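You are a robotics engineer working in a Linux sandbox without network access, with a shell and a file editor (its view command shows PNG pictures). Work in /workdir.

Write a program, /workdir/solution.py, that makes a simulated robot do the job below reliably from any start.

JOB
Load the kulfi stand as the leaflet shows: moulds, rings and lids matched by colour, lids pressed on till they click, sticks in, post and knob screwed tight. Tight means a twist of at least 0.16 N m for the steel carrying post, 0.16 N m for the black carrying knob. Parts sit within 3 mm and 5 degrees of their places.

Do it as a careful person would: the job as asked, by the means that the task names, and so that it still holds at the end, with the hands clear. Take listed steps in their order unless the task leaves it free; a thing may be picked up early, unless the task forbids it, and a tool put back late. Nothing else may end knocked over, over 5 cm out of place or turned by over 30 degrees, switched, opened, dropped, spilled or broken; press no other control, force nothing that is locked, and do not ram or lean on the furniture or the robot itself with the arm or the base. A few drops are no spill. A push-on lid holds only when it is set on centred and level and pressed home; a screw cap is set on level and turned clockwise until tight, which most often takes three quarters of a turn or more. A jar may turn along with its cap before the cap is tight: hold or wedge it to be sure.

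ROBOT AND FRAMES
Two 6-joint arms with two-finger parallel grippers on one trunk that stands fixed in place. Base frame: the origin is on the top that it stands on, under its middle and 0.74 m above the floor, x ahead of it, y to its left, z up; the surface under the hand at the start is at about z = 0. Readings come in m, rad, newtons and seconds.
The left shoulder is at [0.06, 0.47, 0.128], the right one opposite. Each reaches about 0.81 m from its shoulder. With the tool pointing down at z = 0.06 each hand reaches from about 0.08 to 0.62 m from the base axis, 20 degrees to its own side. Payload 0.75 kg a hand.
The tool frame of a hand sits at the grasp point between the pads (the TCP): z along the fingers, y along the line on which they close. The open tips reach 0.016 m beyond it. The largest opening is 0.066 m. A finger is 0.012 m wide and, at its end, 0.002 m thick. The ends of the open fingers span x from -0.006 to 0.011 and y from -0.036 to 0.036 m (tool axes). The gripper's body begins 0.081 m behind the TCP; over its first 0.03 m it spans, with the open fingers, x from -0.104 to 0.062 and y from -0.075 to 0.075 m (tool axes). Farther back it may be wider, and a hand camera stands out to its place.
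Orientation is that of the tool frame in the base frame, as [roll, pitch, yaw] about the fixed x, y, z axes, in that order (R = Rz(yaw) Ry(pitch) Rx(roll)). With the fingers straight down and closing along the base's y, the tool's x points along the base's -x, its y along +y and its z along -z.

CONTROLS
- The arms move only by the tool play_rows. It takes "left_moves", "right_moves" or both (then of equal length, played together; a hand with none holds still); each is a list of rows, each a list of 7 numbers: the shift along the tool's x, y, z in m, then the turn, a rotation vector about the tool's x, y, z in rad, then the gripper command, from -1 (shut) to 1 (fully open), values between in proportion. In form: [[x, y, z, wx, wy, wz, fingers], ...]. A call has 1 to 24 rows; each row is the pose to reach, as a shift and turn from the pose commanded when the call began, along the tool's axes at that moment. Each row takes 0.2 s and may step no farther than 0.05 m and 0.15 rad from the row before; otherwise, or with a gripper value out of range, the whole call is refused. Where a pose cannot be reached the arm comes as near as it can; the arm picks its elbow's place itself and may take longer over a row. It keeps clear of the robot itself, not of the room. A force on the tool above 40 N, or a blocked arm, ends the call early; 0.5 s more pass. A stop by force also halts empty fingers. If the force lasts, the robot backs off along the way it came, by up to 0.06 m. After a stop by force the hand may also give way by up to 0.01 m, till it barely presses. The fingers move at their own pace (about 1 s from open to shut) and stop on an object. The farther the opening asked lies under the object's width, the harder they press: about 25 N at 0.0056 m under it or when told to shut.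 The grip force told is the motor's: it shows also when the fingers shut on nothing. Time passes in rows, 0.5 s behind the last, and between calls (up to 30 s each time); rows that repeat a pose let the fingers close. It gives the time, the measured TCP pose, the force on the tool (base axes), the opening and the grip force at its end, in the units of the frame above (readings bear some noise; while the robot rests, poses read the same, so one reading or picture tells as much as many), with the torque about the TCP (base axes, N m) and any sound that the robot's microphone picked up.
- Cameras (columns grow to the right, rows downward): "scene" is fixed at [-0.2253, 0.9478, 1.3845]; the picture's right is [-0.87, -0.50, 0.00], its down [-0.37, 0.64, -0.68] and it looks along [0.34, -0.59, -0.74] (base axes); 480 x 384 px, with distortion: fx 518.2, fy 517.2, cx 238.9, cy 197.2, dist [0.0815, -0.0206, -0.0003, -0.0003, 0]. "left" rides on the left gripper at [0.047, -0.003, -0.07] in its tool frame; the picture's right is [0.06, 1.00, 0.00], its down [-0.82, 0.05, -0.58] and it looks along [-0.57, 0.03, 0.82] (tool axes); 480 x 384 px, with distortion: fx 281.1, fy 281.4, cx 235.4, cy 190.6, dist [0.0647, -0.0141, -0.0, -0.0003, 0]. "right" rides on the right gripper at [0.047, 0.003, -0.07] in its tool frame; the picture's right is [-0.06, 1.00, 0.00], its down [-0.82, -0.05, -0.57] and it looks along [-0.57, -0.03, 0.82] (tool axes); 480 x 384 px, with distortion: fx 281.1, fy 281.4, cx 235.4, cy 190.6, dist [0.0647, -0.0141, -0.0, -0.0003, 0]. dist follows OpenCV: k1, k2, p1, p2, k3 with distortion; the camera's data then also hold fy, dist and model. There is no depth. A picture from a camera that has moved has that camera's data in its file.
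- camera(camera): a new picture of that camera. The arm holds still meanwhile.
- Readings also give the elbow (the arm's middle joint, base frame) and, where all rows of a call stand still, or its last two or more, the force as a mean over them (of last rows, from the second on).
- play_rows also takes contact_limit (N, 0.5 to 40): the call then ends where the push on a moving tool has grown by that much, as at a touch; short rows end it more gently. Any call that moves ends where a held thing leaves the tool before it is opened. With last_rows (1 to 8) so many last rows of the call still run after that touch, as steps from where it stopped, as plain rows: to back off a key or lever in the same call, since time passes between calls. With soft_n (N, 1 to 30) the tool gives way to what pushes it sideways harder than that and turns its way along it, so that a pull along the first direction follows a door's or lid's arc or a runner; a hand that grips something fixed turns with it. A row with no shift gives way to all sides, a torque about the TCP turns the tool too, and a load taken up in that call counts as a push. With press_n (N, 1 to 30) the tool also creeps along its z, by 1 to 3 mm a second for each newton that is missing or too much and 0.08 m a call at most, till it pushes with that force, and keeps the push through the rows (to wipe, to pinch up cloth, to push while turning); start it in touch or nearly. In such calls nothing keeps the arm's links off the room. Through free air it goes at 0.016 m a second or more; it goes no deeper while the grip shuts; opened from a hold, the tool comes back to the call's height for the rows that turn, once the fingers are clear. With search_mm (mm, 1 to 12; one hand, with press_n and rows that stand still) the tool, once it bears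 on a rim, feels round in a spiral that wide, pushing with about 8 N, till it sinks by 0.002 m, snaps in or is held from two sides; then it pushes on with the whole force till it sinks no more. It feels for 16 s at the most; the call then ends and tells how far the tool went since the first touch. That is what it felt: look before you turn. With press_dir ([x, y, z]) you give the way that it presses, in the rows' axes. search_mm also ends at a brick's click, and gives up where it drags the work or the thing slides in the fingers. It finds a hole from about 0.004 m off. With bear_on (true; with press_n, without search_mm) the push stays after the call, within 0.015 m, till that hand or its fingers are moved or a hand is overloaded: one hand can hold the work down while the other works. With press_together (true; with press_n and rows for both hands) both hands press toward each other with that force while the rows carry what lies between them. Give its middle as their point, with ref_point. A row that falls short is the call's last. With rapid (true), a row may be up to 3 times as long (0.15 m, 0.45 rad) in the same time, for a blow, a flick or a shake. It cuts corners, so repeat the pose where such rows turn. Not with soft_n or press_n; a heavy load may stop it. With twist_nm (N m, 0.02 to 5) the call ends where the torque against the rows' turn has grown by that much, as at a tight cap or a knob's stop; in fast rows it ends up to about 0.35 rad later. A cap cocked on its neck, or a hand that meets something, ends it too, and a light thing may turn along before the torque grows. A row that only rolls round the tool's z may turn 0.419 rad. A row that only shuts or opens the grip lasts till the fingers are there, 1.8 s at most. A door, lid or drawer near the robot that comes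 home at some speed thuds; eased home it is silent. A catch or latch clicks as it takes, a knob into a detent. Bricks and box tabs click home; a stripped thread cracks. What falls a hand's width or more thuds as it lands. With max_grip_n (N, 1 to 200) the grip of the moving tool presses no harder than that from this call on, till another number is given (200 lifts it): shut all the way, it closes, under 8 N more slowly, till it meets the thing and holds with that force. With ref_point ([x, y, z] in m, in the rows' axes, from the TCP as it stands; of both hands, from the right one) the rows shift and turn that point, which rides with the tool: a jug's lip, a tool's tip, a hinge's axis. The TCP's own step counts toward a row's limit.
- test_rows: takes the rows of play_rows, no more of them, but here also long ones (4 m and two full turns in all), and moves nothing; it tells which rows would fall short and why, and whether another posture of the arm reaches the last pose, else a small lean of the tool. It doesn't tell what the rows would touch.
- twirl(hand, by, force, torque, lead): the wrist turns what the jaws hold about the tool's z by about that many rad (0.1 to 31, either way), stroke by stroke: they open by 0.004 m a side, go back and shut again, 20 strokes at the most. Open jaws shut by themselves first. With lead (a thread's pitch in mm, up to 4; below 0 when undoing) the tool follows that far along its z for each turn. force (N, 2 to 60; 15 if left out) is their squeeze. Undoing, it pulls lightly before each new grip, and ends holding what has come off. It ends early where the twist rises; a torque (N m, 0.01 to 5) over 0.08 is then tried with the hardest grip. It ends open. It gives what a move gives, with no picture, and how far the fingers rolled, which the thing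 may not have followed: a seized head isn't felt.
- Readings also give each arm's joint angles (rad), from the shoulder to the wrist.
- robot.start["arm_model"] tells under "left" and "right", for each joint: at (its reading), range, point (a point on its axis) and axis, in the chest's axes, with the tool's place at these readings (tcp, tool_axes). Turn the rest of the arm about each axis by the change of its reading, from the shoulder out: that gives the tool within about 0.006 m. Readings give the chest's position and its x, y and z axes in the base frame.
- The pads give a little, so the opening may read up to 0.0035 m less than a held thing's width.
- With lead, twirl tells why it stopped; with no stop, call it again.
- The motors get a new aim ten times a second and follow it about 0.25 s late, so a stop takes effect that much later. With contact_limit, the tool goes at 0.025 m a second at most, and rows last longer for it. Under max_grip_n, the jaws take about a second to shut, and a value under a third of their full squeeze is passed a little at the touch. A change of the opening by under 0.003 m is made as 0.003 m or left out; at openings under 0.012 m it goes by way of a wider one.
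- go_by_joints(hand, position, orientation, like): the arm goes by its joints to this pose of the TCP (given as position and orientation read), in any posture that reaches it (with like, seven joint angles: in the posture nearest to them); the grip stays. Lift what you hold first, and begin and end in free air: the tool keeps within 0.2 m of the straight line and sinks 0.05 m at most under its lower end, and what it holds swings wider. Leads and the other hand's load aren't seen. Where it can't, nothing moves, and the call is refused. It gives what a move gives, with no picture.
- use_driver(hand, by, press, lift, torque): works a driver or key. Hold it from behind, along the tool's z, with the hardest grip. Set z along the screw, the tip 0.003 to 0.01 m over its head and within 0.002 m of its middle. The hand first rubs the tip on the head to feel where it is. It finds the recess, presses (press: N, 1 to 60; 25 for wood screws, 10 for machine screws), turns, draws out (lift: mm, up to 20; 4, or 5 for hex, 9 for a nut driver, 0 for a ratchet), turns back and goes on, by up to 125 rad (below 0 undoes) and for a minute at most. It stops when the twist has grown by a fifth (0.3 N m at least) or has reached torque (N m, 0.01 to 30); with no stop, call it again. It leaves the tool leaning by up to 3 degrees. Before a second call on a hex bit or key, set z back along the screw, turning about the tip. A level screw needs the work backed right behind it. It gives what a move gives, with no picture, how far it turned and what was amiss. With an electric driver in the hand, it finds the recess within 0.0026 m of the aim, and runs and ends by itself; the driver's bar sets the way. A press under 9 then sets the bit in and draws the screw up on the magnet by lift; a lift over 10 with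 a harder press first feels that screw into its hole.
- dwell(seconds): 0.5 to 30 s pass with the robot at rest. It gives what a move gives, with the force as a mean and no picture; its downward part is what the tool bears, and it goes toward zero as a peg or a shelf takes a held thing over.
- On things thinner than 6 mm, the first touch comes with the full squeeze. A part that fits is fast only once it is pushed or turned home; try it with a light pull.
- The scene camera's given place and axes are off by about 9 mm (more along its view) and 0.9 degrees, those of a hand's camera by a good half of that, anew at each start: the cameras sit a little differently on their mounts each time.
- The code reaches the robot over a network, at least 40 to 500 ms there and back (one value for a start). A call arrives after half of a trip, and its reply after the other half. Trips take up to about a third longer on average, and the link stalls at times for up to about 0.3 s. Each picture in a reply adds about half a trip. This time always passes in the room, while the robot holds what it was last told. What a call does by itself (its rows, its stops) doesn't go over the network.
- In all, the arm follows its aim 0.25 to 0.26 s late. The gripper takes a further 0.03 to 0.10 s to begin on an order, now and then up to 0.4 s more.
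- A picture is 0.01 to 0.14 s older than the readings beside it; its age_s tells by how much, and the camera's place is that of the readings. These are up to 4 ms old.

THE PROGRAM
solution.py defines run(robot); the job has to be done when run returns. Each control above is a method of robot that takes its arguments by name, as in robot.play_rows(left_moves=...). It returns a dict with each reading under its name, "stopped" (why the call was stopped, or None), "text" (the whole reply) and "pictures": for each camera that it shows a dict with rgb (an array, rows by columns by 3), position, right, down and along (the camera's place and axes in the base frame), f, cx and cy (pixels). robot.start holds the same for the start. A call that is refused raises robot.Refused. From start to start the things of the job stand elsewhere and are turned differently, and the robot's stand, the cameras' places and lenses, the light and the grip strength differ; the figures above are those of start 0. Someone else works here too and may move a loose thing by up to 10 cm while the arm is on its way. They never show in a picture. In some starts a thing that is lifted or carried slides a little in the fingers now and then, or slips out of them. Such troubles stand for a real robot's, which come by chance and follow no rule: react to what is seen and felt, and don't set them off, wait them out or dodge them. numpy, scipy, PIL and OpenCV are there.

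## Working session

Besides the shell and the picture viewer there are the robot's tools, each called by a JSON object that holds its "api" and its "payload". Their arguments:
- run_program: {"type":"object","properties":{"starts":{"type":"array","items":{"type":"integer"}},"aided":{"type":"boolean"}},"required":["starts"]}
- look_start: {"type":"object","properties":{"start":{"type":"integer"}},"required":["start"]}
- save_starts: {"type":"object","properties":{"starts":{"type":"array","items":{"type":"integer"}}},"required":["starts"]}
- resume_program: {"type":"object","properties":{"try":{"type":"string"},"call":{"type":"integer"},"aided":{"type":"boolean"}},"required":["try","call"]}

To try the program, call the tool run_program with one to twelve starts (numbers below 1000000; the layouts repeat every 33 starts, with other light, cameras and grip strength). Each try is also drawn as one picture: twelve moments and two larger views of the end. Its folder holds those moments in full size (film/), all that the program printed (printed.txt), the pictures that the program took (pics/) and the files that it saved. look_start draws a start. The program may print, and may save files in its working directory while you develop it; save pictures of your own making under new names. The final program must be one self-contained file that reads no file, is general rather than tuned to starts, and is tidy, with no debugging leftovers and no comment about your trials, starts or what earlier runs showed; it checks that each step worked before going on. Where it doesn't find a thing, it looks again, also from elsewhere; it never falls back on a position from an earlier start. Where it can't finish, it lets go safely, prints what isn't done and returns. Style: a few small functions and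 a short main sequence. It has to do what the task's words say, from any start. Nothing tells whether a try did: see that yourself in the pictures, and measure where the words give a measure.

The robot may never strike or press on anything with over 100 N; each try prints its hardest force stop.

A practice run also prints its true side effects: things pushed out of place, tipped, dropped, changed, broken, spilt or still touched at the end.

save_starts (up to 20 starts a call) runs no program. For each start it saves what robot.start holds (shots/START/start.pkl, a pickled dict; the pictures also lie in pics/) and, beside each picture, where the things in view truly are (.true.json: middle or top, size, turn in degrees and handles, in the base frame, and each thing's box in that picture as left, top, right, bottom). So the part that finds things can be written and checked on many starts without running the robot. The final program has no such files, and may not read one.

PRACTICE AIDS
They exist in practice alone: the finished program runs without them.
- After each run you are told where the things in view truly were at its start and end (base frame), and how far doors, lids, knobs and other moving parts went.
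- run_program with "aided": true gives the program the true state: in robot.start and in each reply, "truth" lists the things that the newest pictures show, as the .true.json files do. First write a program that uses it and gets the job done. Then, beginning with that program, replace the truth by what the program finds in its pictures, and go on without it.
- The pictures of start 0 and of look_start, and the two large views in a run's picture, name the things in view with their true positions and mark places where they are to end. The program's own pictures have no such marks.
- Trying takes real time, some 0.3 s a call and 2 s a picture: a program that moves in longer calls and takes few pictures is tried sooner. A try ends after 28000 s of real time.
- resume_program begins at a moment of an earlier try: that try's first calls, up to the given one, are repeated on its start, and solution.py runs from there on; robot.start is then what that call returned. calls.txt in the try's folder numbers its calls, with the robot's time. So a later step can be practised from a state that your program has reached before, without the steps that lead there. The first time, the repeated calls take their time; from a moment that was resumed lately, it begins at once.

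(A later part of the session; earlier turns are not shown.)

```bash
cd /workdir; cat src/g_work.py src/h_carry.py src/m_main.py
```

```text
# ---------------------------------------------------------------- the table and what stands on it

class Table:
    """The stand, the parts, and where they were last seen."""

    def __init__(self, arms):
        self.left, self.right = self.arms = arms
        self.stand = Stand(None)
        self.moulds = [Mould(colour, self.stand) for colour in COLOURS]
        self.lids = [Lid(mould) for mould in self.moulds]
        self.sticks = [Stick(lid) for lid in self.lids]
        self.post = Post(self.stand)
        self.knob = Knob(self.post)
        self.parts = [*self.moulds, *self.lids, *self.sticks, self.post, self.knob]
        self.blocks, self.bare, self.busy = {}, {}, None

    def arm_for(self, part):
        return self.right if isinstance(part, (Lid, Stick)) else self.left

    def obstacles(self, *but):
        things = [thing for thing in (self.stand, *self.parts) if thing.pose is not None and thing not in but]
        feet = [(*arm.shoulder[:2], radius, top) for arm in self.arms for radius, top in ((0.1, 0.025), (0.065, 0.16))]
        return np.vstack([MAST, feet, *self.blocks.values(),
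                          [(*thing.point(thing.height)[:2], thing.radius, thing.point(thing.height)[2]) for thing in things]])

    def safe_height(self):
        return max([0.125] + [part.point(part.height)[2] for part in self.parts if part.pose is not None]) + 0.025

    def go(self, arm, T):
        """Takes that hand to T, once the other is out of the way."""
        if self.busy not in (None, arm):
            travel(self.busy, parked(self.busy), self.safe_height())
        self.busy = arm
        travel(arm, T, self.safe_height())

    def look(self, arm):
        return self.place_things(arm.look())

    def place_things(self, view):
        arm = view.arm
        things = [(thing, view.tool @ arm.held if thing is arm.load else thing.pose) for thing in (self.stand, *self.parts)]
        view.things = [(thing, T) for thing, T in things if T is not None]
        return view

    def survey(self, arm, shift=0.0):
        """Looks over the arm's half of the table and notes where its parts, the wooden blocks and free room are."""
        views = []
        for radius, bearings in ((0.17, (1.8, 1.1, 0.4)), (0.36, (0.1, 0.65, 1.2, 1.7)), (0.54, (1.35, 0.85, 0.35))):
            for bearing in bearings:
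                spot = arm.shoulder * [1, 1, 0] + radius * heading(-arm.side * (bearing + shift))
                with contextlib.suppress(OutOfReach):
                    self.go(arm, overview(arm, spot, self.safe_height(), lean=(radius - 0.45) * 0.9, distance=0.38))
                    views.append(arm.look())
        centre = (0.25, 0.25 * arm.side)
        wanted = [part for part in self.parts if self.arm_for(part) is arm and not part.done]
        sticks = [part for part in wanted if isinstance(part, Stick)]
        for group in [[part] for part in wanted if part not in sticks] + [sticks] * bool(sticks):
            places = [(place, score) for place, score in likely_places(group[0], views, centre, 0.39)
                      if norm(place - self.stand.point(0)) > self.stand.radius]
            for part, (place, _) in itertools.zip_longest(group, places[:len(group)], fillvalue=(None, 0)):
                part.found = None if place is None else pose(place + part.rest * UP)
        self.blocks[arm.name] = np.array([(x, y, 0.01, 0.032) for x, y, _ in painted(views, centre, "wood", 0.028, 0)]).reshape(-1, 4)
        self.bare[arm.name] = painted(views, centre, "table", 0, 0.05)

    def free_spot(self, arm, part):
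        """A bare place in easy reach, as far as can be from everything."""
        spots = self.bare[arm.name]
        reach, obstacles = norm(spots[:, :2] - arm.shoulder[:2]), self.obstacles(part)
        scores = [min(clearance(spot[None], obstacles), 0.1) - 0.5 * max(0, abs(r - 0.35) - 0.05) for spot, r in zip(spots, reach)]
        if not scores:
            raise Trouble("no free room on the table")
        return pose(spots[np.argmax(scores)])

    def see_stand(self, views):
        """Brings the stand's pose up to date; tells whether it shows about where it was."""
        stand, loaded = self.stand, [part for part in self.moulds + self.lids if part.done]
        shape = stand.shape + [Cone(cone.paints, cone.z0, cone.r0, cone.z1, cone.r1, at=apply(inv(stand.pose), part.point(0)))
                               for part in loaded for cone in part.shape if not cone.hole]
        level = facing(pose(stand.point(0) * [1, 1, 0]), np.arctan2(stand.pose[1, 0], stand.pose[0, 0]))
        play, fits = np.array([0.004, 0.004, 0.0003, 0.001, 0.001, 0.03]), []
        for shift in (np.zeros(3), *0.007 * heading(np.arange(6) * np.pi / 3)):
            fits.append(Fit(views, shape, shifted(level, shift), play, own=[stand, *loaded]))
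            if fits[0].share > 0.3 and norm(fits[0].change[:3]) < 0.0025:
                break
        fit = max(fits, key=lambda fit: fit.count)
        if fit.count > 25 and fit.share > 0.27:
            stand.found = fit.pose
        return stand.found is fit.pose

    def refind_stand(self, arm):
        """Looks for the stand from high above, by the topmost thing of each colour."""
        heights = [max([RING_TOP] + [part.point(part.height)[2] for part in pair if part.done]) - 0.004
                   for pair in zip(self.moulds, self.lids)]
        before = self.stand.found
        for turn, distance in ((0, 0.3), (0.8, 0.38), (-0.8, 0.38)):
            self.go(arm, overview(arm, apply(before, 0.08 * UP), self.safe_height(), (0.05, 0, 1), turn=turn, distance=distance))
            view = self.look(arm)
            rough = spot_stand(view, before[:2, 3], 0.14, heights, np.array([0.015, 0.015, 1e-5, 1e-5, 1e-5, 0.1]))
            self.stand.found = before if rough is None else rough
            self.place_things(view)
            if self.see_stand([view]):
                return
        self.stand.found = before
        raise Trouble("the stand is nowhere to be seen")

    def check_stand(self, views):
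        if not self.see_stand(views):
            self.refind_stand(views[0].arm)
            raise Trouble("the stand has been moved")


def painted(views, centre, paint, height, margin):
    """Points of the table over which, at that height and for a margin around, the paint shows."""
    grid = floor_grid(centre, 0.39, height)[::4, ::4]
    hits, shown = (sum(sample(image(view), view.project(grid)) for view in views)
                   for image in (lambda view: view.mask(paint), lambda view: view.clear))
    size = 2 * int(margin / (4 * CELL)) + 1
    return grid[cv2.erode((hits > 0.5 * shown + 0.2).astype(np.uint8), np.ones((size, size))) > 0]


# ---------------------------------------------------------------- taking and carrying

PAST_LOAD = (-0.13, 0, 0.99)  # the line of sight that passes a held part (tool axes)
NUDGES = [(0, 0)] * 2 + [(size, sixths * np.pi / 3) for size in (1, 1.8) for sixths in (0, 3, 1, 4, 2, 5)]  # after each miss


def measure(part, views, start, shift=0.004, tilt=0.0):
    """The part's pose near start, or None if it does not show there."""
    shape = part.done and part.mounted_shape or part.shape
    fit = Fit(views, shape, start, np.array([shift, shift, 0.003, tilt, tilt, 0]), (12, 8, 5, 3, 2), part.grip, [part])
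    return fit.pose if fit.share > 0.35 and fit.count > 12 else None


def gripping(arm, part):
    return -0.006 < arm.value("width") - part.width < 0.003


def check_grip(arm, view):
    """Measures how the load sits in the fingers now; gives how far its foot has shifted."""
    part, before, fit = arm.load, arm.held, None
    if not gripping(arm, part):
        raise Trouble("it has left the fingers")
    play = np.array([0.004, 0.002, 0.004, 0.015, part.sway, 0])
    for forward, down in ((0, 0), (-3, 0), (3, 0), (0, -5), (0, 6), (0, 12), (-3, -4), (3, 8)):
        start = view.tool @ before @ pose((forward * 1e-3, 0, -down * 1e-3))
        trial = Fit([view], part.body, start, play, (9, 6, 4, 3, 2), part.grip, [part])
        if fit is None or trial.count > fit.count + 2:
            fit = trial
        if fit.share > 0.85:
            break
    if fit.share > 0.35:
        arm.held = inv(view.tool) @ fit.pose
        view.things = [(thing, fit.pose if thing is part else T) for thing, T in view.things]
    return norm(arm.held[:3, 3] - before[:3, 3])


def locate(table, arm, part):
    """Looks at the part where it was last seen; if it is not there, looks for it."""
    for turn, shift in ((0, None), (0, 0.0), (0.9, None), (0, 0.25), (-0.9, -0.2)):
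        if shift is not None:
            table.survey(arm, shift)
        if part.pose is not None:
            table.go(arm, overview(arm, part.point(part.grip), table.safe_height(), turn=turn))
            view = table.look(arm)
            seen = measure(part, [view], part.pose, 0.01, part.wobble)
            if seen is not None:
                part.found = seen
                return view
    raise Trouble("it is nowhere to be seen")


def plan(table, arm, part, place):
    """The hold that best suits both taking the part and leaving it at place: cost, hold and the yaw for taking."""
    best = (np.inf, None, None)
    for lean in sorted(np.arange(0, 1.05, 0.05), key=part.awkwardness):
        held, cost = hold(part, lean), part.awkwardness(lean)
        if cost < best[0]:
            cost += stance(arm, part, place, held, table.obstacles(part, part.host), part.width + 0.01, part.entry + 0.025)[0]
        if cost < best[0]:
            more, yaw = stance(arm, part, part.pose, held, table.obstacles(part), min(WIDEST, part.width + 0.02), part.depth)
            if cost + more < best[0]:
                best = cost + more, held, yaw
    return best


def take(table, arm, part, held, yaw, views):
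    """Looks at the part once more from close by, grips it and lifts it."""
    table.go(arm, holding(part.pose, yaw, held) @ BACK)
    seen = measure(part, views + [table.look(arm)], part.pose, 0.004, part.wobble)
    if seen is None:
        raise Trouble("it has been moved")
    part.found, T = seen, holding(seen, yaw, held)
    arm.move(T @ pose((0, 0, -0.025)))
    arm.settle(T @ pose((0, 0, -0.025)), PAD, 0.002)
    arm.move(T, 0.007)
    arm.settle(T, PAD, 0.0014)
    arm.set_fingers(0)
    held = inv(arm.tool()) @ facing(seen, yaw)
    if not gripping(arm, part):
        let_go(arm, part)
        raise Trouble("the fingers missed it")
    arm.load, arm.held = part, shifted(held, -apply(held, part.grip * UP) * [0, 1, 0])
    arm.move(shifted(arm.tool(), part.depth * UP), 0.012)


def draw_back(arm):
    arm.move(hover(arm, arm.tool() @ BACK, bulk(arm), 0), 0.015)


def let_go(arm, part):
    """Opens the fingers and draws them back."""
    arm.ease()
    arm.set_fingers(max(part.width + 0.01, arm.value("width") + 0.008))
    arm.load = None
    draw_back(arm)


def leaving_yaw(table, arm, place):
    part = arm.load
    _, yaw = stance(arm, part, place, arm.held, table.obstacles(part, part.host), part.width + 0.01, part.entry + 0.025, -0.003)
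    if yaw is None:
        raise OutOfReach("its place is out of reach")
    return yaw


def set_down(table, arm):
    """Stands the load on a free spot of the table; a part that cannot stand goes back into its holder."""
    part = arm.load
    spot = table.free_spot(arm, part) if part.stands else part.found
    yaw = leaving_yaw(table, arm, spot)
    table.go(arm, shifted(holding(spot, yaw, arm.held), 0.045 * UP))
    check_grip(arm, table.look(arm))
    T = holding(spot, yaw, arm.held)
    arm.settle(shifted(T, 0.045 * UP), arm.held[:3, 3], 0.001)
    arm.move(shifted(T, 0.008 * UP), 0.008, touching=True)
    arm.sink(shifted(T, -0.002 * UP), arm.held[:3, 3])
    part.found = shifted(spot, above(arm, T) * [1, 1, 0])
    let_go(arm, part)


def choose_stick(table, arm, stick):
    """Sticks are all alike: takes the one that is handiest for this lid."""
    def cost(other):
        stick.found, other.found = other.found, stick.found
        value = plan(table, arm, stick, stick.place)[0]
        stick.found, other.found = other.found, stick.found
        return value

    best = min((other for other in table.sticks if other.found is not None and not other.done), key=cost, default=stick)
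    stick.found, best.found = best.found, stick.found


def fetch(table, arm, part):
    """Picks the part up so that it can go to its place; by way of a free spot if one hold cannot do both."""
    if isinstance(part, Stick):
        choose_stick(table, arm, part)
    for relay in (True, False):
        arm.opening = min(WIDEST, part.width + 0.02)
        view = locate(table, arm, part)
        direct = plan(table, arm, part, part.place)
        aside = plan(table, arm, part, table.free_spot(arm, part)) if relay and part.stands and direct[0] > 2 else (np.inf,)
        _, held, yaw = direct if direct[0] <= aside[0] + 1.5 else aside
        if held is None:
            raise Trouble("it is out of reach")
        take(table, arm, part, held, yaw, [view] * bool(part.wobble))
        if held is direct[1]:
            return
        set_down(table, arm)


def find_place(table, part, views):
    """The part's place, measured on what it goes onto."""
    host = None if part.host is table.stand else measure(part.host, views, part.host.pose)
    if host is None:
        table.check_stand(views)
        return part.place
    return shifted(part.place, (host[:3, 3] - part.host.point(0)) * [1, 1, 0])


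def bring(table, arm):
    """Carries the load to just above its place, measuring both; gives the tool pose that has it in place."""
    part = arm.load
    yaw = leaving_yaw(table, arm, part.place)
    lean = lean_of(holding(part.place, yaw, arm.held) @ np.diag([-1, 1, -1, 1]))
    mouth = apply(part.place, part.entry * UP)
    table.go(arm, overview(arm, mouth, table.safe_height(), PAST_LOAD, lean, yaw - arm.bearing(mouth)))
    first = table.look(arm)
    check_grip(arm, first)
    if isinstance(part, Knob):
        table.check_stand([first])
    place = find_place(table, part, [first])
    for _ in range(3):
        T = shifted(holding(place, yaw, arm.held), part.entry * UP)
        arm.move(arm.over(T, 0.025))
        arm.move(arm.over(T, 0.011), 0.006)
        view = table.look(arm)
        if check_grip(arm, view) < 0.003:
            break
    size, turn = NUDGES[part.misses % len(NUDGES)]
    T = holding(shifted(find_place(table, part, [first, view]), size * part.leeway * heading(yaw + turn)), yaw, arm.held)
    arm.settle(shifted(T, part.entry * UP), arm.held[:3, 3], 0.0006, ahead=True)
    return T


def above(arm, T):
    """How far the load's foot is from where T has it."""
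    return apply(arm.tool(), arm.held[:3, 3]) - apply(T, arm.held[:3, 3])


# ---------------------------------------------------------------- the job

def insist(name, step, *arguments):
    """Does a step; starts it over from what then shows whenever it does not work, up to a limit."""
    patience = 6.0
    while True:
        try:
            return step(*arguments)
        except Trouble as trouble:
            patience -= 0.25 if isinstance(trouble, Missed) else 1
            if patience <= 0:
                raise Trouble(f"{name}: {trouble}") from trouble


def load_stand(table):
    insist("stand", calibrate, table)
    for arm in (table.right, table.left):
        insist("table", table.survey, arm)
    for group, put in ((table.moulds, seat_mould), (table.lids, press_lid), (table.sticks, insert_stick)):
        shoulder = table.arm_for(group[0]).shoulder
        for part in sorted(group, key=lambda part: -norm(part.place[:3, 3] - shoulder)):
            insist(part.name, load, table, part, put)
    for part in (table.post, table.knob):
        insist(part.name, load, table, part, set_on_thread)
        insist(part.name, screw_tight, table, part)


def clear_hands(table):
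    """Sets down whatever is still held and takes the hands away."""
    arm = table.busy
    with contextlib.suppress(Trouble):
        if arm.load is not None and gripping(arm, arm.load):
            set_down(table, arm)
    with contextlib.suppress(Trouble):
        table.go(arm, parked(arm))


def run(robot):
    table = Table([Arm(robot, name) for name in ("left", "right")])
    try:
        load_stand(table)
    except Trouble as trouble:
        print(f"Giving up ({trouble}).")
        print("Not in place:", ", ".join(part.name for part in table.parts if not part.done) or "nothing")
        print("Not tight:", ", ".join(part.name for part in (table.post, table.knob) if not part.tight))
    clear_hands(table)
```

```bash
cd /workdir; cat src/i_put.py src/dev.py ex/full.py; cat n.sh
```

```text
# ---------------------------------------------------------------- putting the parts in place

def back_off(arm):
    arm.load.misses += 1
    arm.ease()
    arm.move(shifted(arm.tool(), 0.02 * UP), 0.008)
    raise Missed("it did not go in")


def enter(arm, T, below):
    """Lowers the load till its foot is less than that far above its place; lifts it again if it lands on a rim."""
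    for extra in (0.003, 0.0045):
        arm.sink(shifted(T, (below - extra) * UP), arm.held[:3, 3])
        if above(arm, T)[2] < below:
            return
    back_off(arm)


def release(arm, part, T):
    part.found = shifted(part.place, (apply(T, arm.held[:3, 3]) - part.place[:3, 3]) * [1, 1, 0])
    let_go(arm, part)


def confirm(table, arm, part):
    """Looks whether a part sits where it was let go, from other sides too if need be; then it is done."""
    place = part.found
    for turn in (None, 0, 0.9):
        if turn is not None:
            table.go(arm, overview(arm, part.point(part.grip), table.safe_height(), turn=turn))
        seen = measure(part, [table.look(arm)], place, 0.004, 0.01)
        if seen is not None:
            part.found, part.done = seen, norm((seen - place)[:3, 3] * [0.5, 0.5, 1]) < 0.003
        if part.done:
            return
    raise Trouble("it does not sit in its place")


def seat_mould(table, arm, mould, T):
    arm.move(shifted(T, 0.008 * UP), 0.008, touching=True)
    enter(arm, T, 0.004)
    table.check_stand([table.look(arm)])
    release(arm, mould, T)
    confirm(table, arm, mould)


def press_till_click(arm, force, floor):
    """Presses harder by up to that force, till a click is heard or the hand is down to floor."""
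    for _ in range(round(force / 2.5)):
        if "snap" in arm.sounds or arm.tool()[2, 3] < floor or arm.press(2.5):
            break
    return "snap" in arm.sounds


def press_from_above(table, arm, lid, T):
    """Presses a lid that lies loose on its mould home with the fingertips."""
    seen = measure(lid, [table.look(arm)], lid.found, 0.004, 0.05)
    if seen is None or norm((seen - lid.found)[:3, 3]) > 0.005:
        raise Trouble("it lies askew")
    tip = np.array([0.003 + 0.005 * np.clip(T[2, 0] / -0.1, -1, 1), 0, 0.016])
    T = shifted(T, apply(seen, lid.height * UP) - apply(T, tip))
    arm.opening = 0.026
    arm.move(arm.over(T, 0.015), 0.01)
    arm.settle(T, tip, 0.001, ahead=True)
    arm.sink(T, tip)
    lid.done = press_till_click(arm, 25, T[2, 3] - 0.012)
    arm.ease()
    draw_back(arm)
    if not lid.done:
        raise Trouble("it did not click")


def press_lid(table, arm, lid, T):
    arm.sounds = ""
    enter(arm, T, 0.0052)
    lid.done = press_till_click(arm, 20, T[2, 3] - 0.003)
    release(arm, lid, T)
    if not lid.done:
        press_from_above(table, arm, lid, T)


def insert_stick(table, arm, stick, T):
    enter(arm, T, stick.entry - 0.008)
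    T = shifted(T, (stick.place[:3, 3] - apply(T, arm.held[:3, 3])) * [1, 1, 0])
    arm.move(shifted(T, 0.005 * UP), 0.006, touching=True)
    arm.settle(shifted(T, 0.004 * UP), apply(arm.held, 0.045 * UP), 0.0015)
    release(arm, stick, T)
    confirm(table, arm, stick)


def set_on_thread(table, arm, part, T):
    enter(arm, T, part.entry - 0.003)
    arm.sink(shifted(T, (part.thread - 0.0015) * UP), arm.held[:3, 3])
    part.done = True
    let_go(arm, part)


def load(table, part, put):
    """Brings one part to its place."""
    arm = table.arm_for(part)
    if part.done:
        return
    if arm.load is not part or not gripping(arm, part):
        arm.load = None
        fetch(table, arm, part)
    put(table, arm, part, bring(table, arm))


# ---------------------------------------------------------------- screwing

TIGHT = 0.16  # N m


def yaw_of(arm):
    across = arm.tool()[:3, 1]
    return np.arctan2(-across[0], across[1])


def arc(arm, part, held, yaw, drop=0.0):
    """Joints that turn the hand about the part's axis to that yaw, sinking by drop."""
    middle = arm.bearing(part.place[:3, 3])
    start, path = middle + wrap(yaw_of(arm) - middle), [arm.joints()]
    if held[2, 2] < -0.9999:
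        return [path[0] + share * (start - yaw) * arm.clockwise for share in paces(abs(yaw - start) / 0.13)]
    first = pose(apply(arm.tool(), held[:3, 3]))
    for share in paces(abs(yaw - start) / 0.09):
        path.append(arm.solve(holding(shifted(first, -share * drop * UP), start + share * (yaw - start), held), path[-1]))
        if path[-1] is None:
            return None
    return path[1:]


def turning_hold(part, lean):
    return hold(part, lean, PAD[0] if lean else 0.001)


def stroke_for(arm, part):
    """The least lean that lets the arm turn the part a good way: lean, and the yaws from start to end of a stroke."""
    for lean in np.arange(0, 0.9, 0.05):
        held, middle = turning_hold(part, lean), arm.bearing(part.place[:3, 3])
        for half in np.arange(2.7 if lean == 0 else 1.2, 0.75, -0.1):
            ends = [shifted(holding(part.on_thread, middle + turn, held), 0.001 * UP) for turn in (half, -half)]
            if all(arm.stretch(T) < REACH and arm.solve(T) is not None for T in ends):
                return lean, np.array([middle + half, middle - half])
    return np.inf, None


def grip_in_place(table, arm, part, held, yaw):
    """Closes the fingers on a part that sits on its thread."""
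    table.check_stand([table.look(arm)])
    T = holding(part.on_thread, yaw, held)
    arm.move(T, 0.007)
    arm.settle(T, PAD, 0.0008)
    arm.ease()
    arm.set_fingers(0)
    if not gripping(arm, part):
        raise Trouble("the fingers missed it")


def loosen_grip(arm, part):
    arm.ease()
    arm.set_fingers(part.width + 0.02)


def stroke(table, arm, part, held, yaws):
    """Grips the part and turns it from the first yaw to the last; tells whether it got stiff on the way."""
    arm.follow(arc(arm, part, held, yaws[0]))
    grip_in_place(table, arm, part, held, yaws[0])
    before = apply(arm.tool(), held[:3, 3])
    stiff = arm.follow(arc(arm, part, held, yaws[1], np.ptp(yaws) * PITCH), touching=True, twist_nm=0.12)
    part.turned += wrap(yaws.mean() - yaw_of(arm)) + np.ptp(yaws) / 2
    table.stand.found = shifted(table.stand.found, (apply(arm.tool(), held[:3, 3]) - before) * [0.7, 0.7, 0])
    loosen_grip(arm, part)
    return bool(stiff)


def tighten(table, arm, part, held, yaw):
    """Takes a fresh grip and turns on in small steps; gives the greatest twist, less the joint's own friction."""
    arm.move(holding(part.on_thread, yaw, held), 0.01)
    arm.play([arm.aim + 0.04 * arm.clockwise])
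    idle, best = arm.twist_felt(), 0.0
    grip_in_place(table, arm, part, held, yaw - 0.04)
    for _ in range(12):
        if best < 1.4 * TIGHT and gripping(arm, part):
            arm.play([arm.aim + 0.025 * arm.clockwise], touching=True)
            best = max(best, arm.twist_felt() - idle)
    loosen_grip(arm, part)
    return best


def screw_tight(table, part):
    """Turns the part down stroke by stroke, with the arm that has to lean less, till the twist is what is asked."""
    (lean, yaws), arm = min(((stroke_for(arm, part), arm) for arm in table.arms), key=lambda choice: choice[0][0])
    if yaws is None:
        raise Trouble("it is out of reach")
    held, arm.opening = turning_hold(part, lean), part.width + 0.02
    table.go(arm, hover(arm, holding(part.on_thread, yaws.mean(), held), bulk(arm), apply(part.on_thread, part.height * UP)[2] + 0.01))
    table.check_stand([table.look(arm)])
    arm.move(holding(part.on_thread, yaws.mean(), held), 0.01)
    try:
        for _ in range(int((part.thread / PITCH + 12 - part.turned) / np.ptp(yaws)) + 5 - part.stalls):
            if stroke(table, arm, part, held, yaws):
                part.stalls += 1
                if part.turned > part.thread / PITCH - 4 or part.stalls > 2:
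                    twist_nm = tighten(table, arm, part, hold(part, lean), yaws.mean())
                    part.tight = twist_nm > TIGHT * max(1.25 - 0.05 * part.stalls, 1.05)
                if part.tight or part.stalls > 6:
                    break
    finally:
        let_go(arm, part)
    if not part.tight:
        raise Trouble("it does not get tight")


import pickle, time, os, sys, glob
np.set_printoptions(precision=4, suppress=True, linewidth=220)
NOTES, REC = [], []
class Capped(Exception): pass
class Logged:
    def __init__(s, robot):
        s.r = robot; s.start = robot.start; s.Refused = robot.Refused; s.log = []; Logged.me = s; s.t0 = time.time()
    def __getattr__(s, fn):
        def f(**k):
            if len(s.log) > 1900 or time.time() - s.t0 > 6500: raise Capped()
            r = getattr(s.r, fn)(**k)
            keep = dict(r)
            if r.get('pictures'):
                keep['pictures'] = {n: p for n, p in r['pictures'].items() if fn == 'camera'}
            s.log.append((fn, k, keep))
            extra = {a: b for a, b in r.items() if not (a in s.start or a in ('taken', 'truth') or 'joints allow' in a or 'mean force' in a or 'stops so far' in a or a.startswith('stopped'))}
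            if extra or r['stopped']: note('  !', fn, r['stopped'], extra)
            return r
        return f
def note(*a):
    NOTES.append('%4d ' % len(Logged.me.log) + ' '.join(str(round(x, 4) if isinstance(x, float) else x) for x in a))
def dump(**extra):
    extra['rec'] = REC
    open('notes.txt', 'w').write('\n'.join(NOTES) + '\n')
    pickle.dump((Logged.me.start, Logged.me.log, extra), open('log.pkl', 'wb'))
def mm(x): return (np.asarray(x) * 1e3).round(1)
def watch(owner, name, after=None, before=None):
    f = owner[name] if isinstance(owner, dict) else getattr(owner, name)
    def g(*a, **k):
        if before: before(*a, **k)
        try: r = f(*a, **k)
        except Trouble as t:
            if name in ('load', 'screw_tight', 'calibrate'): note('TROUBLE', t)
            raise
        if after: after(r, *a, **k)
        return r
    if isinstance(owner, dict): owner[name] = g
    else: setattr(owner, name, g)
G = globals()
FITS = []
def snap_(v): return (getattr(v, 'id', None), [(t.name, T) for t, T in v.things])
def best_fit(): 
    f = max(FITS, key=lambda f: f.count); n = len(FITS); FITS.clear(); return n, f.count, round(f.share, 2), mm(f.change), f.pose[:3, 3]
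watch(Fit, '__init__', lambda r, s, *a, **k: FITS.append(s))
watch(Arm, 'look', lambda v, s: setattr(v, 'id', len(Logged.me.log)))
def a_measure(r, part, views, start, *a):
    note('measure', part.name, *best_fit()[1:]); REC.append(('measure', part.name, [snap_(v) for v in views], start, a, r))
watch(G, 'measure', a_measure, lambda *a: FITS.clear())
def b_grip(arm, view): FITS.clear(); arm._b = arm.held, snap_(view)
def a_grip(r, arm, view):
    p = arm.load; note('in hand', p.name, *best_fit()[:3], mm(untwist(pose(-p.grip*UP) @ inv(arm._b[0]) @ arm.held @ pose(p.grip*UP))), 'w', view.width)
    REC.append(('grip', p.name, [arm._b[1]], arm._b[0], (), arm.held))
watch(G, 'check_grip', a_grip, b_grip)
def b_stand(t, views): FITS.clear(); t._b = t.stand.found
def a_stand(r, t, views): note('stand', r, *best_fit(), 'yaw', round(np.arctan2(t.stand.found[1, 0], t.stand.found[0, 0]), 3)); REC.append(('stand', 'stand', [snap_(v) for v in views], t._b, (), t.stand.found))
watch(Table, 'see_stand', a_stand, b_stand)
watch(Table, 'refind_stand', None, lambda *a: note('refind'))
watch(Table, 'survey', lambda r, t, arm, *a: note('survey', arm.name, [(p.name[:3], None if p.found is None else p.found[:2, 3].round(3).tolist()) for p in t.parts if t.arm_for(p) is arm and not p.done]))
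watch(G, 'likely_places', lambda r, part, *a: note('  survey scores', part.name, [round(float(s), 2) for p, s in r[:8 if isinstance(part, Stick) else 3]]))
watch(G, 'adjust', lambda r, arms, s: s[-1][1].shape is not RINGS and note('calib', r[0][:2, 3], r[1].round(1), mm(s[-1][0].arm.errors)))
watch(G, 'plan', lambda r, t, arm, part, place: sys._getframe(2).f_code.co_name == 'fetch' and note('plan', part.name, r[0], *(() if r[1] is None else ('lean', round(np.arccos(-r[1][2, 2]), 2), 'turn', round(r[2] - arm.bearing(part.pose[:3, 3]), 2)))))
def a_settle(r, arm, T, point, within, ahead=False):
    q = arm.sunk(T, point) if ahead else arm.joints()
    if within < 0.002: note('settle', sys._getframe(2).f_code.co_name, mm(apply(arm.tool(q), point) - apply(T, point)), *([mm(apply(arm.tool(), point) - apply(T, point))[2]] * ahead))
watch(Arm, 'settle', a_settle)
watch(Arm, 'sink', lambda r, arm, T, point: note('sink', mm(apply(arm.tool(), point) - apply(T, point)), 'z', mm(apply(arm.tool(), point)[2]), arm.value('contact_force')))
watch(Arm, 'press', lambda r, arm, f: note('  press', mm(arm.tool()[:3, 3]), arm.value('contact_force')))
watch(Arm, 'set_fingers', lambda r, arm, o: o == 0 and note('grip', arm.value('width'), arm.value('finger_force')))
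watch(G, 'release', None, lambda arm, part, T: note('release', mm(above(arm, T)), 'vs nominal', mm(apply(arm.tool(), arm.held[:3, 3]) - part.place[:3, 3])))
watch(G, 'set_down', None, lambda *a: note('SET DOWN'))
watch(G, 'press_from_above', None, lambda *a: note('FROM ABOVE'))
watch(G, 'stroke_for', lambda r, arm, part: note('screw', arm.name, r[0], r[1] is not None and np.ptp(r[1])))
watch(G, 'stroke', lambda r, t, arm, part, *a: note('stroke', r, part.turned))
watch(Arm, 'twist_felt', lambda r, arm: note('  twist', r))
watch(G, 'tighten', lambda r, *a: note('tighten', r))
watch(G, 'calibrate'); watch(G, 'screw_tight', None, lambda t, part: checkpoint(part.name + '_on', t))
SEEN = set()
def b_load(t, part, put):
    kind = type(part).__name__
    if kind not in SEEN: SEEN.add(kind); checkpoint(kind, t)
    note('=====', part.name, 'clock', Logged.me.log[-1][2].get('clock') if Logged.me.log else 0, 'real', round(time.time() - Logged.me.t0), 'cpu', round(time.process_time()))
watch(G, 'load', None, b_load)

def checkpoint(name, table):
    note('CHECKPOINT', name)
    things = [table.stand] + table.parts
    pickle.dump(dict(calls=len(Logged.me.log), start={k: v for k, v in Logged.me.start.items()}, blocks=table.blocks, bare=table.bare, busy=table.arms.index(table.busy),
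        arms=[(a.errors, a.aim, a.opening, a.balance, a.reading) for a in table.arms],
        things=[(t.found, t.done, getattr(t, 'turned', 0), getattr(t, 'tight', 0)) for t in things]), open(f'cp_{name}.pkl', 'wb'))
def restore(robot, path):
    cp = pickle.load(open(path, 'rb'))
    robot.start = cp['start']
    arms = [Arm(robot, n) for n in ('left', 'right')]
    for a, x in zip(arms, cp['arms']): a.errors, a.aim, a.opening, a.balance, a.reading = x
    table = Table(arms)
    table.blocks, table.bare, table.busy = cp['blocks'], cp['bare'], arms[cp['busy']]
    for t, x in zip([table.stand] + table.parts, cp['things']):
        t.found, t.done = x[:2]
        if isinstance(t, Screwed): t.turned, t.tight = x[2:]
    return table
def resume_path(robot):
    if robot.start['clock'] < 1: return None
    best = []
    for p in sorted(glob.glob('/workdir/runs/*/cp_*.pkl')):
        if p < '/workdir/runs/027': continue
        cp = pickle.load(open(p, 'rb'))
        best.append((sum(norm(np.array(a[4][n + '_position']) - robot.start[n + '_position']) for a, n in zip(cp['arms'], ('left', 'right'))), p))
    note('resume', min(best)); return min(best)[1]

_run, _Table = run, Table
def run(robot):
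    robot = Logged(robot); made = []
    path = resume_path(robot)
    def make(arms):
        made.append(restore(robot, path) if path else _Table(arms)); return made[0]
    G['Table'] = make
    if path:
        _insist = insist
        G['insist'] = lambda name, step, *a: None if name in ('stand', 'table') or step is screw_tight and a[1].tight else _insist(name, step, *a)
    try:
        _run(robot)
    except Capped:
        note('CAPPED'); print('CAPPED')
    finally:
        note('END real', round(time.time() - robot.t0), 'cpu', round(time.process_time()))
        dump(errors=[a.errors for a in made[0].arms])
        print(len(robot.log), 'calls;', '; '.join(' '.join(n.split()[2:]) for n in NOTES if 'TROUBLE' in n)[:600])
#!/bin/bash
# n.sh run from-pattern [to-pattern]
sed -n "/${2:-=====}/,/${3:-ZZZZ}/p" /workdir/runs/$1*/notes.txt | grep -v -e calib -e survey | tr -s ' ' | sed 's/\[ /[/g; s/ \]/]/g; s/-0\. /0 /g; s/\b0\. /0 /g' | cut -c1-${W:-150}
```

```bash
cd /workdir; ls runs | tail -14; for s in 115 108 116 129 120 127 130 102 121 123 114 111; do echo "== $s: $(cat runs/027_start$s/printed.txt | cut -c1-400)"; grep -E "screw |tighten|SET DOWN|FROM ABOVE|END" runs/027_start$s/notes.txt | tr -s ' ' | tr '\n' ';' | cut -c1-700; echo; grep -E "stroke" runs/027_start$s/notes.txt | awk '{printf "%s%.1f ", ($3=="True"?"*":""), $4}'; echo; done
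```

```text
026_start71
026_start84
027_start102
027_start108
027_start111
027_start114
027_start115
027_start116
027_start120
027_start121
027_start123
027_start127
027_start129
027_start130
== 115: 1118 calls; the stand is nowhere to be seen; the stand is nowhere to be seen; the stand is nowhere to be seen; the stand is nowhere to be seen
 627 screw left 0.45 1.6; 627 screw right 0.15 1.6; 831 tighten 0.2429; 854 screw left 0.5 1.6; 854 screw right 0.25 1.8;1114 tighten 0.2676;1118 END real 2475 cpu 156;

1.6 3.2 4.8 6.4 8.0 9.6 11.2 12.8 14.4 16.0 *16.2 17.8 19.4 21.0 22.6 24.2 *25.3 1.8 3.6 5.4 *5.7 7.5 9.3 11.1 12.9 14.7 16.5 18.3 20.1 21.9 23.7 25.5 *25.7 27.5 29.3 31.1 33.0 34.8 36.6 38.4 *39.1 
== 108: 1084 calls; it did not go in; it did not go in; it did not go in; it did not go in; it did not go in; it did not go in
 351 SET DOWN; 620 screw left 0.05 2.2; 620 screw right 0.6 1.6; 784 tighten 0.2325; 807 screw left 0.1 1.6; 807 screw right 0.65 1.6;1080 tighten 0.2394;1084 END real 2400 cpu 160;

2.2 4.4 6.6 8.8 11.0 13.2 15.4 17.6 19.8 22.0 24.2 *25.1 1.6 3.2 4.8 6.4 8.0 9.6 11.2 12.8 *12.9 14.5 16.1 17.7 19.3 20.9 22.5 24.1 25.7 27.3 28.9 30.5 32.1 33.7 35.3 36.9 *37.9 
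== 116: 1053 calls; it did not go in; the fingers missed it; it did not go in
 91 SET DOWN; 621 screw left 0.1 2.4; 621 screw right 0.5 1.6; 779 tighten 0.2594; 804 screw left 0.15 1.8; 804 screw right 0.55 1.6;1049 tighten 0.2292;1053 END real 2213 cpu 165;

2.4 4.8 7.2 9.6 12.0 14.4 16.8 19.2 21.6 24.0 *25.6 1.8 3.6 5.4 7.2 9.0 10.8 12.6 14.4 16.2 18.0 19.8 21.6 23.4 25.2 27.0 28.8 30.6 32.4 34.2 36.0 *37.4 
== 129: 792 calls; it did not go in; it did not go in
 559 screw left 0.4 1.6; 559 screw right 0.0 5.4; 648 tighten 0.3046; 674 screw left 0.45 1.6; 674 screw right 0.0 5.4; 788 tighten 0.3137; 792 END real 1807 cpu 118;

5.4 10.8 16.2 21.6 *25.4 5.4 10.8 16.2 21.6 27.0 32.4 *37.8 
== 120: 973 calls; 
 531 screw left 0.15 1.8; 531 screw right 0.05 2.2; 694 tighten 0.2256; 706 SET DOWN; 739 screw left 0.25 1.8; 739 screw right 0.15 2.0; 969 tighten 0.2377; 973 END real 2123 cpu 146;

2.2 4.4 6.6 8.8 11.0 13.2 15.4 17.6 19.8 22.0 24.2 *24.7 2.0 4.0 6.0 8.0 10.0 12.0 14.0 16.0 18.0 20.0 22.0 24.0 26.0 28.0 30.0 32.0 34.0 36.0 *37.4 
== 127: 780 calls; it did not go in; it did not go in
 117 SET DOWN; 574 screw left 0.0 5.4; 574 screw right 0.5 1.6; 656 tighten 0.2709; 678 screw left 0.0 5.4; 678 screw right 0.55 1.6; 776 tighten 0.2971; 780 END real 1791 cpu 135;

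5.4 10.8 16.2 21.6 *25.1 5.4 10.8 16.2 21.6 27.0 32.4 *37.7 
== 130: 799 calls; 
 115 SET DOWN; 296 SET DOWN; 557 screw left 0.0 5.4; 557 screw right 0.0 5.4; 634 tighten 0.3109; 645 SET DOWN; 676 screw left 0.0 5.4; 676 screw right 0.1 2.0; 795 tighten 0.2326; 799 END real 1731 cpu 147;

5.4 10.8 16.2 21.6 *25.0 5.4 10.8 16.2 21.6 27.0 32.4 37.8 *37.9 
== 102: 871 calls; it has been moved; it did not go in; it did not go in; it does not sit in its place
 264 SET DOWN; 641 screw left 0.0 5.4; 641 screw right 0.35 1.6; 742 tighten 0.2464; 768 screw left 0.0 5.4; 768 screw right 0.45 1.6; 867 tighten 0.2362; 871 END real 1795 cpu 150;

5.4 10.8 16.2 21.6 *25.3 5.4 10.8 16.2 21.6 27.0 32.4 *37.6 
== 121: 810 calls; the stand is nowhere to be seen; it did not go in; it did not go in
 247 SET DOWN; 584 screw left 0.2 1.8; 584 screw right 0.0 5.4; 665 tighten 0.3078; 690 screw left 0.3 1.8; 690 screw right 0.0 5.4; 806 tighten 0.2485; 810 END real 1726 cpu 127;

5.4 10.8 16.2 21.6 *25.1 5.4 10.8 16.2 21.6 27.0 32.4 37.8 *37.8 
== 123: Giving up (knob: the left arm cannot reach over there).
Not in place: knob
Not tight: knob
749 calls; the stand has been moved; the stand has been moved; the stand has been moved; the stand has been moved; the stand has been moved; the fingers missed it; the left arm cannot reach over there; the left arm cannot reach over there; the left arm cannot reach over there; the left arm cannot reach over there; the left arm cannot reach over there
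 554 screw left 0.15 1.8; 554 screw right 0.0 5.4; 567 screw left 0.15 1.8; 567 screw right 0.0 5.4; 591 screw left 0.15 2.0; 591 screw right 0.0 5.4; 623 screw left 0.15 1.8; 623 screw right 0.0 5.4; 646 screw left 0.15 1.8; 646 screw right 0.0 5.4; 673 tighten 0.2921; 685 SET DOWN; 737 SET DOWN; 749 END real 1570 cpu 153;

5.4 10.8 16.2 21.6 *25.4 
== 114: Giving up (post: the fingers missed it).
Not in place: knob
Not tight: post, knob
745 calls; it did not go in; it did not go in; it did not go in; it did not go in; the fingers missed it; it did not go in; it did not go in; the fingers missed it; the fingers missed it; the fingers missed it; the fingers missed it; the fingers missed it; the fingers missed it
 649 screw left 0.55 1.6; 649 screw right 0.0 5.4; 663 screw left 0.55 1.6; 663 screw right 0.0 5.4; 681 screw left 0.55 1.6; 681 screw right 0.0 5.4; 697 screw left 0.55 1.6; 697 screw right 0.0 5.4; 710 screw left 0.55 1.6; 710 screw right 0.0 5.4; 729 screw left 0.55 1.6; 729 screw right 0.0 5.4; 745 END real 1361 cpu 116;


== 111: Giving up (green lid: the right hand met something or lost its load).
Not in place: red lid, yellow lid, green lid, orange lid, purple lid, red mould's stick, yellow mould's stick, green mould's stick, blue mould's stick, orange mould's stick, purple mould's stick, post, knob
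Not tight: post, knob
391 calls; it did not go in; it did not go in; it did not go in; the right hand met something or lost its load; the right hand met something or lost its load; the right hand met something or lost its load; the right hand met something or lost its load; the right hand met something or lost its load; the right hand met something or lost its load
 391 END real 844 cpu 78;
```

```bash
cd /workdir; W=200 ./n.sh 027_start123 "===== post" | head -220
```

```text
 531 ===== post clock None real 1029 cpu 86
 534 measure post 46 0.96 [2.2 -0.7 4.5 0 0 0.] [0.4412 0.3513 0.009]
 534 plan post 0.375 lean 0.25 turn -0.0
 536 measure post 42 0.88 [0.1 0.2 0.1 0 0 0.] [0.4414 0.3515 0.0091]
 538 settle take [0.5 0.9 0.8]
 539 grip 0.0249 28.2
 542 in hand post 1 59 0.88 [-0.3 0.2 1.6 -12.3 14.5 0.] w 0.0249
 542 stand True 1 116 0.45 [1.4 -1.2 -0.3 -0.2 0 1.9] [0.2387 -0.0681 -0.0003] yaw -1.639
 545 in hand post 1 58 0.87 [0 0.1 0 -0.8 -0.1 -0.] w 0.0249
 545 stand True 1 160 0.36 [-0.6 0.4 -0.4 -0.3 0.2 -0.5] [0.2391 -0.0675 -0.0004] yaw -1.639
 549 settle bring [0.4 -0.6 0.] 5.3
 550 sink [0.1 2.3 -1.7] z 62.5 [-2.7 8.5 -3.4]
 551 sink [1.2 1.5 1.1] z 59.2 [-1. 6.9 -3.6]
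 554 CHECKPOINT post_on
 554 screw left 0.15 1.8
 554 screw right 0.0 5.4
 558 stand True 1 151 0.42 [-1.8 -0.2 -0.2 0 0.1 -4.8] [0.2391 -0.0657 -0.0002] yaw -1.644
 561 stand False 7 76 0.27 [1.9 -5.5 -0.1 -0.2 0 -6.2] [0.2404 -0.0672 -0.0001] yaw -1.644
 561 refind
 564 stand True 1 118 0.54 [0.1 -0.6 -0.2 0.1 -0.2 -4.7] [0.2385 -0.0657 -0.0002] yaw -1.649
 567 TROUBLE the stand has been moved
 567 CHECKPOINT post_on
 567 screw left 0.15 1.8
 567 screw right 0.0 5.4
 569 stand True 1 159 0.45 [-0.2 0.1 0 0 0 -0.3] [0.2386 -0.0655 -0.] yaw -1.649
 572 stand True 1 87 0.32 [1.1 1.1 0 0.1 0.1 6.8] [0.2396 -0.0666 0.] yaw -1.642
 576 settle grip_in_place [-0.4 0.5 -0.5]
 578 grip 0.0249 27.7
 582 stroke False 5.4003
 585 stand False 7 72 0.27 [-0.5 -1.4 -0.1 0.1 -0.1 4.3] [0.2388 -0.0666 -0.0001] yaw -1.642
 585 refind
 588 stand True 7 121 0.56 [-7.1 -6.2 -0.2 0.1 -0.2 -1.] [0.238 -0.0658 -0.0002] yaw -1.643
 591 TROUBLE the stand has been moved
 591 CHECKPOINT post_on
 591 screw left 0.15 2.0
 591 screw right 0.0 5.4
 593 stand True 1 155 0.45 [-0.1 0.3 -0.1 0 0 -1.1] [0.2383 -0.0657 -0.0001] yaw -1.644
 596 stand True 1 87 0.33 [1.1 1. 0.1 -0.1 -0.1 8.1] [0.2393 -0.0669 0.0001] yaw -1.636
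 597 settle grip_in_place [0.2 0.4 0.]
 599 grip 0.0249 28.0
 603 stroke False 10.7977
 606 stand True 7 90 0.34 [1.1 -6.4 0 -0.2 0 -9.3] [0.2399 -0.0676 -0.] yaw -1.645
 608 settle grip_in_place [0.1 -0.7 -0.1]
 610 grip 0.0251 28.0
 614 stroke False 16.2069
 617 stand False 7 66 0.26 [-1.1 -1.7 -0.1 0.1 -0.2 -21.4] [0.2411 -0.0687 -0.0001] yaw -1.645
 617 refind
 620 stand True 7 120 0.54 [-2.2 -2.4 -0.2 0 -0.1 -27.2] [0.2404 -0.0676 -0.0002] yaw -1.673
 623 TROUBLE the stand has been moved
 623 CHECKPOINT post_on
 623 screw left 0.15 1.8
 623 screw right 0.0 5.4
 625 stand True 1 152 0.45 [0 0.1 0 0 0 -2.1] [0.2405 -0.0676 0.] yaw -1.675
 628 stand True 1 85 0.3 [1.3 1.1 0.1 0.1 -0.1 7.9] [0.2414 -0.069 0.0001] yaw -1.667
 631 settle grip_in_place [-0.5 0 0.3]
 633 grip 0.0249 27.6
 637 stroke False 21.6087
 640 stand False 7 65 0.26 [-0.8 -2.2 -0.1 0.1 -0.2 3.3] [0.2404 -0.069 -0.0001] yaw -1.667
 640 refind
 643 stand True 7 122 0.55 [-7.3 -7. -0.1 0.1 -0.2 -0.8] [0.2397 -0.068 -0.0001] yaw -1.668
 646 TROUBLE the stand has been moved
 646 CHECKPOINT post_on
 646 screw left 0.15 1.8
 646 screw right 0.0 5.4
 648 stand True 1 152 0.44 [-0.2 0.2 0 0 0.1 -0.7] [0.2399 -0.0678 -0.] yaw -1.668
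 651 stand True 7 82 0.31 [2.3 -5.3 0.1 -0.3 0 -1.7] [0.2414 -0.0696 0.0001] yaw -1.67
 653 settle grip_in_place [-0.3 -0.5 -1.1]
 655 grip 0.0249 27.9
 657 ! play_rows stopped in row 7 (right hand): the torque grew by the amount asked; the commanded pose is now the measured one {}
 659 stroke True 25.4058
 663 twist 0.0654
 664 stand True 7 100 0.38 [-0.8 -3. 0.2 0.1 0 1.6] [0.2394 -0.0681 0.0002] yaw -1.669
 666 settle grip_in_place [0.1 -0.4 0.5]
 668 grip 0.0251 27.5
 671 twist 0.3574
 673 tighten 0.2921
 676 CHECKPOINT Knob
 676 ===== knob clock 1134.2 real 1483 cpu 147
 679 measure knob 90 0.98 [-0.4 -0.3 1.9 0 0 0.] [0.1926 0.3397 0.0019]
 679 plan knob inf
 679 plan knob 0.0 lean 0.0 turn -0.0
 681 measure knob 76 0.8 [1. 1.3 0.6 0 0 -0.] [0.1936 0.341 0.0025]
 683 settle take [0.1 0 0.3]
 684 grip 0.033 28.1
 685 SET DOWN
 688 in hand knob 1 46 0.9 [-0.5 0.2 -0.4 0.2 0.8 0.] w 0.033
 691 settle set_down [-1. 0.8 0.1]
 693 sink [1.8 0.7 1.8] z -0.2 [0.6 -1.4 6.3]
 698 measure knob 92 1.0 [-2.1 0.5 1.6 0 0 0.] [-0.1404 0.1252 0.0016]
 698 plan knob 0.45 lean 0.3 turn -0.0
 700 measure knob 79 0.87 [1.1 -0.6 -2.4 0 0 0.] [-0.1392 0.1246 -0.0008]
 702 settle take [-0.2 -1.2 0.6]
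 703 grip 0.0 20.7
 706 TROUBLE the fingers missed it
 706 ===== knob clock 1184.5 real 1517 cpu 149
 708 measure knob 19 0.21 [-4.5 6.4 -0.1 0 0 0.] [-0.1437 0.131 -0.0009]
 731 measure knob 90 1.0 [0.7 -0.5 -0.5 0 0 0.] [-0.0703 0.1055 -0.0005]
 731 plan knob 1.08 lean 0.6 turn 0.6
 733 measure knob 62 0.82 [2.5 -0.6 -0.5 0 0 -0.] [-0.0678 0.1049 -0.001]
 735 settle take [0.2 0.1 -0.]
 736 grip 0.0323 28.0
 737 TROUBLE the left arm cannot reach over there
 737 ===== knob clock 1233.7 real 1553 cpu 152
 737 TROUBLE the left arm cannot reach over there
 737 ===== knob clock 1233.7 real 1553 cpu 152
 737 TROUBLE the left arm cannot reach over there
 737 ===== knob clock 1233.7 real 1553 cpu 152
 737 TROUBLE the left arm cannot reach over there
 737 ===== knob clock 1233.7 real 1553 cpu 152
 737 TROUBLE the left arm cannot reach over there
 737 SET DOWN
 740 in hand knob 1 40 0.95 [1.3 0.2 0.4 -3.8 0.4 0.] w 0.0323
 742 settle set_down [0 -0.4 -0.2]
 744 sink [-1.4 2.8 2.1] z 0.1 [1.2 1. 6.3]
 749 END real 1570 cpu 153
```

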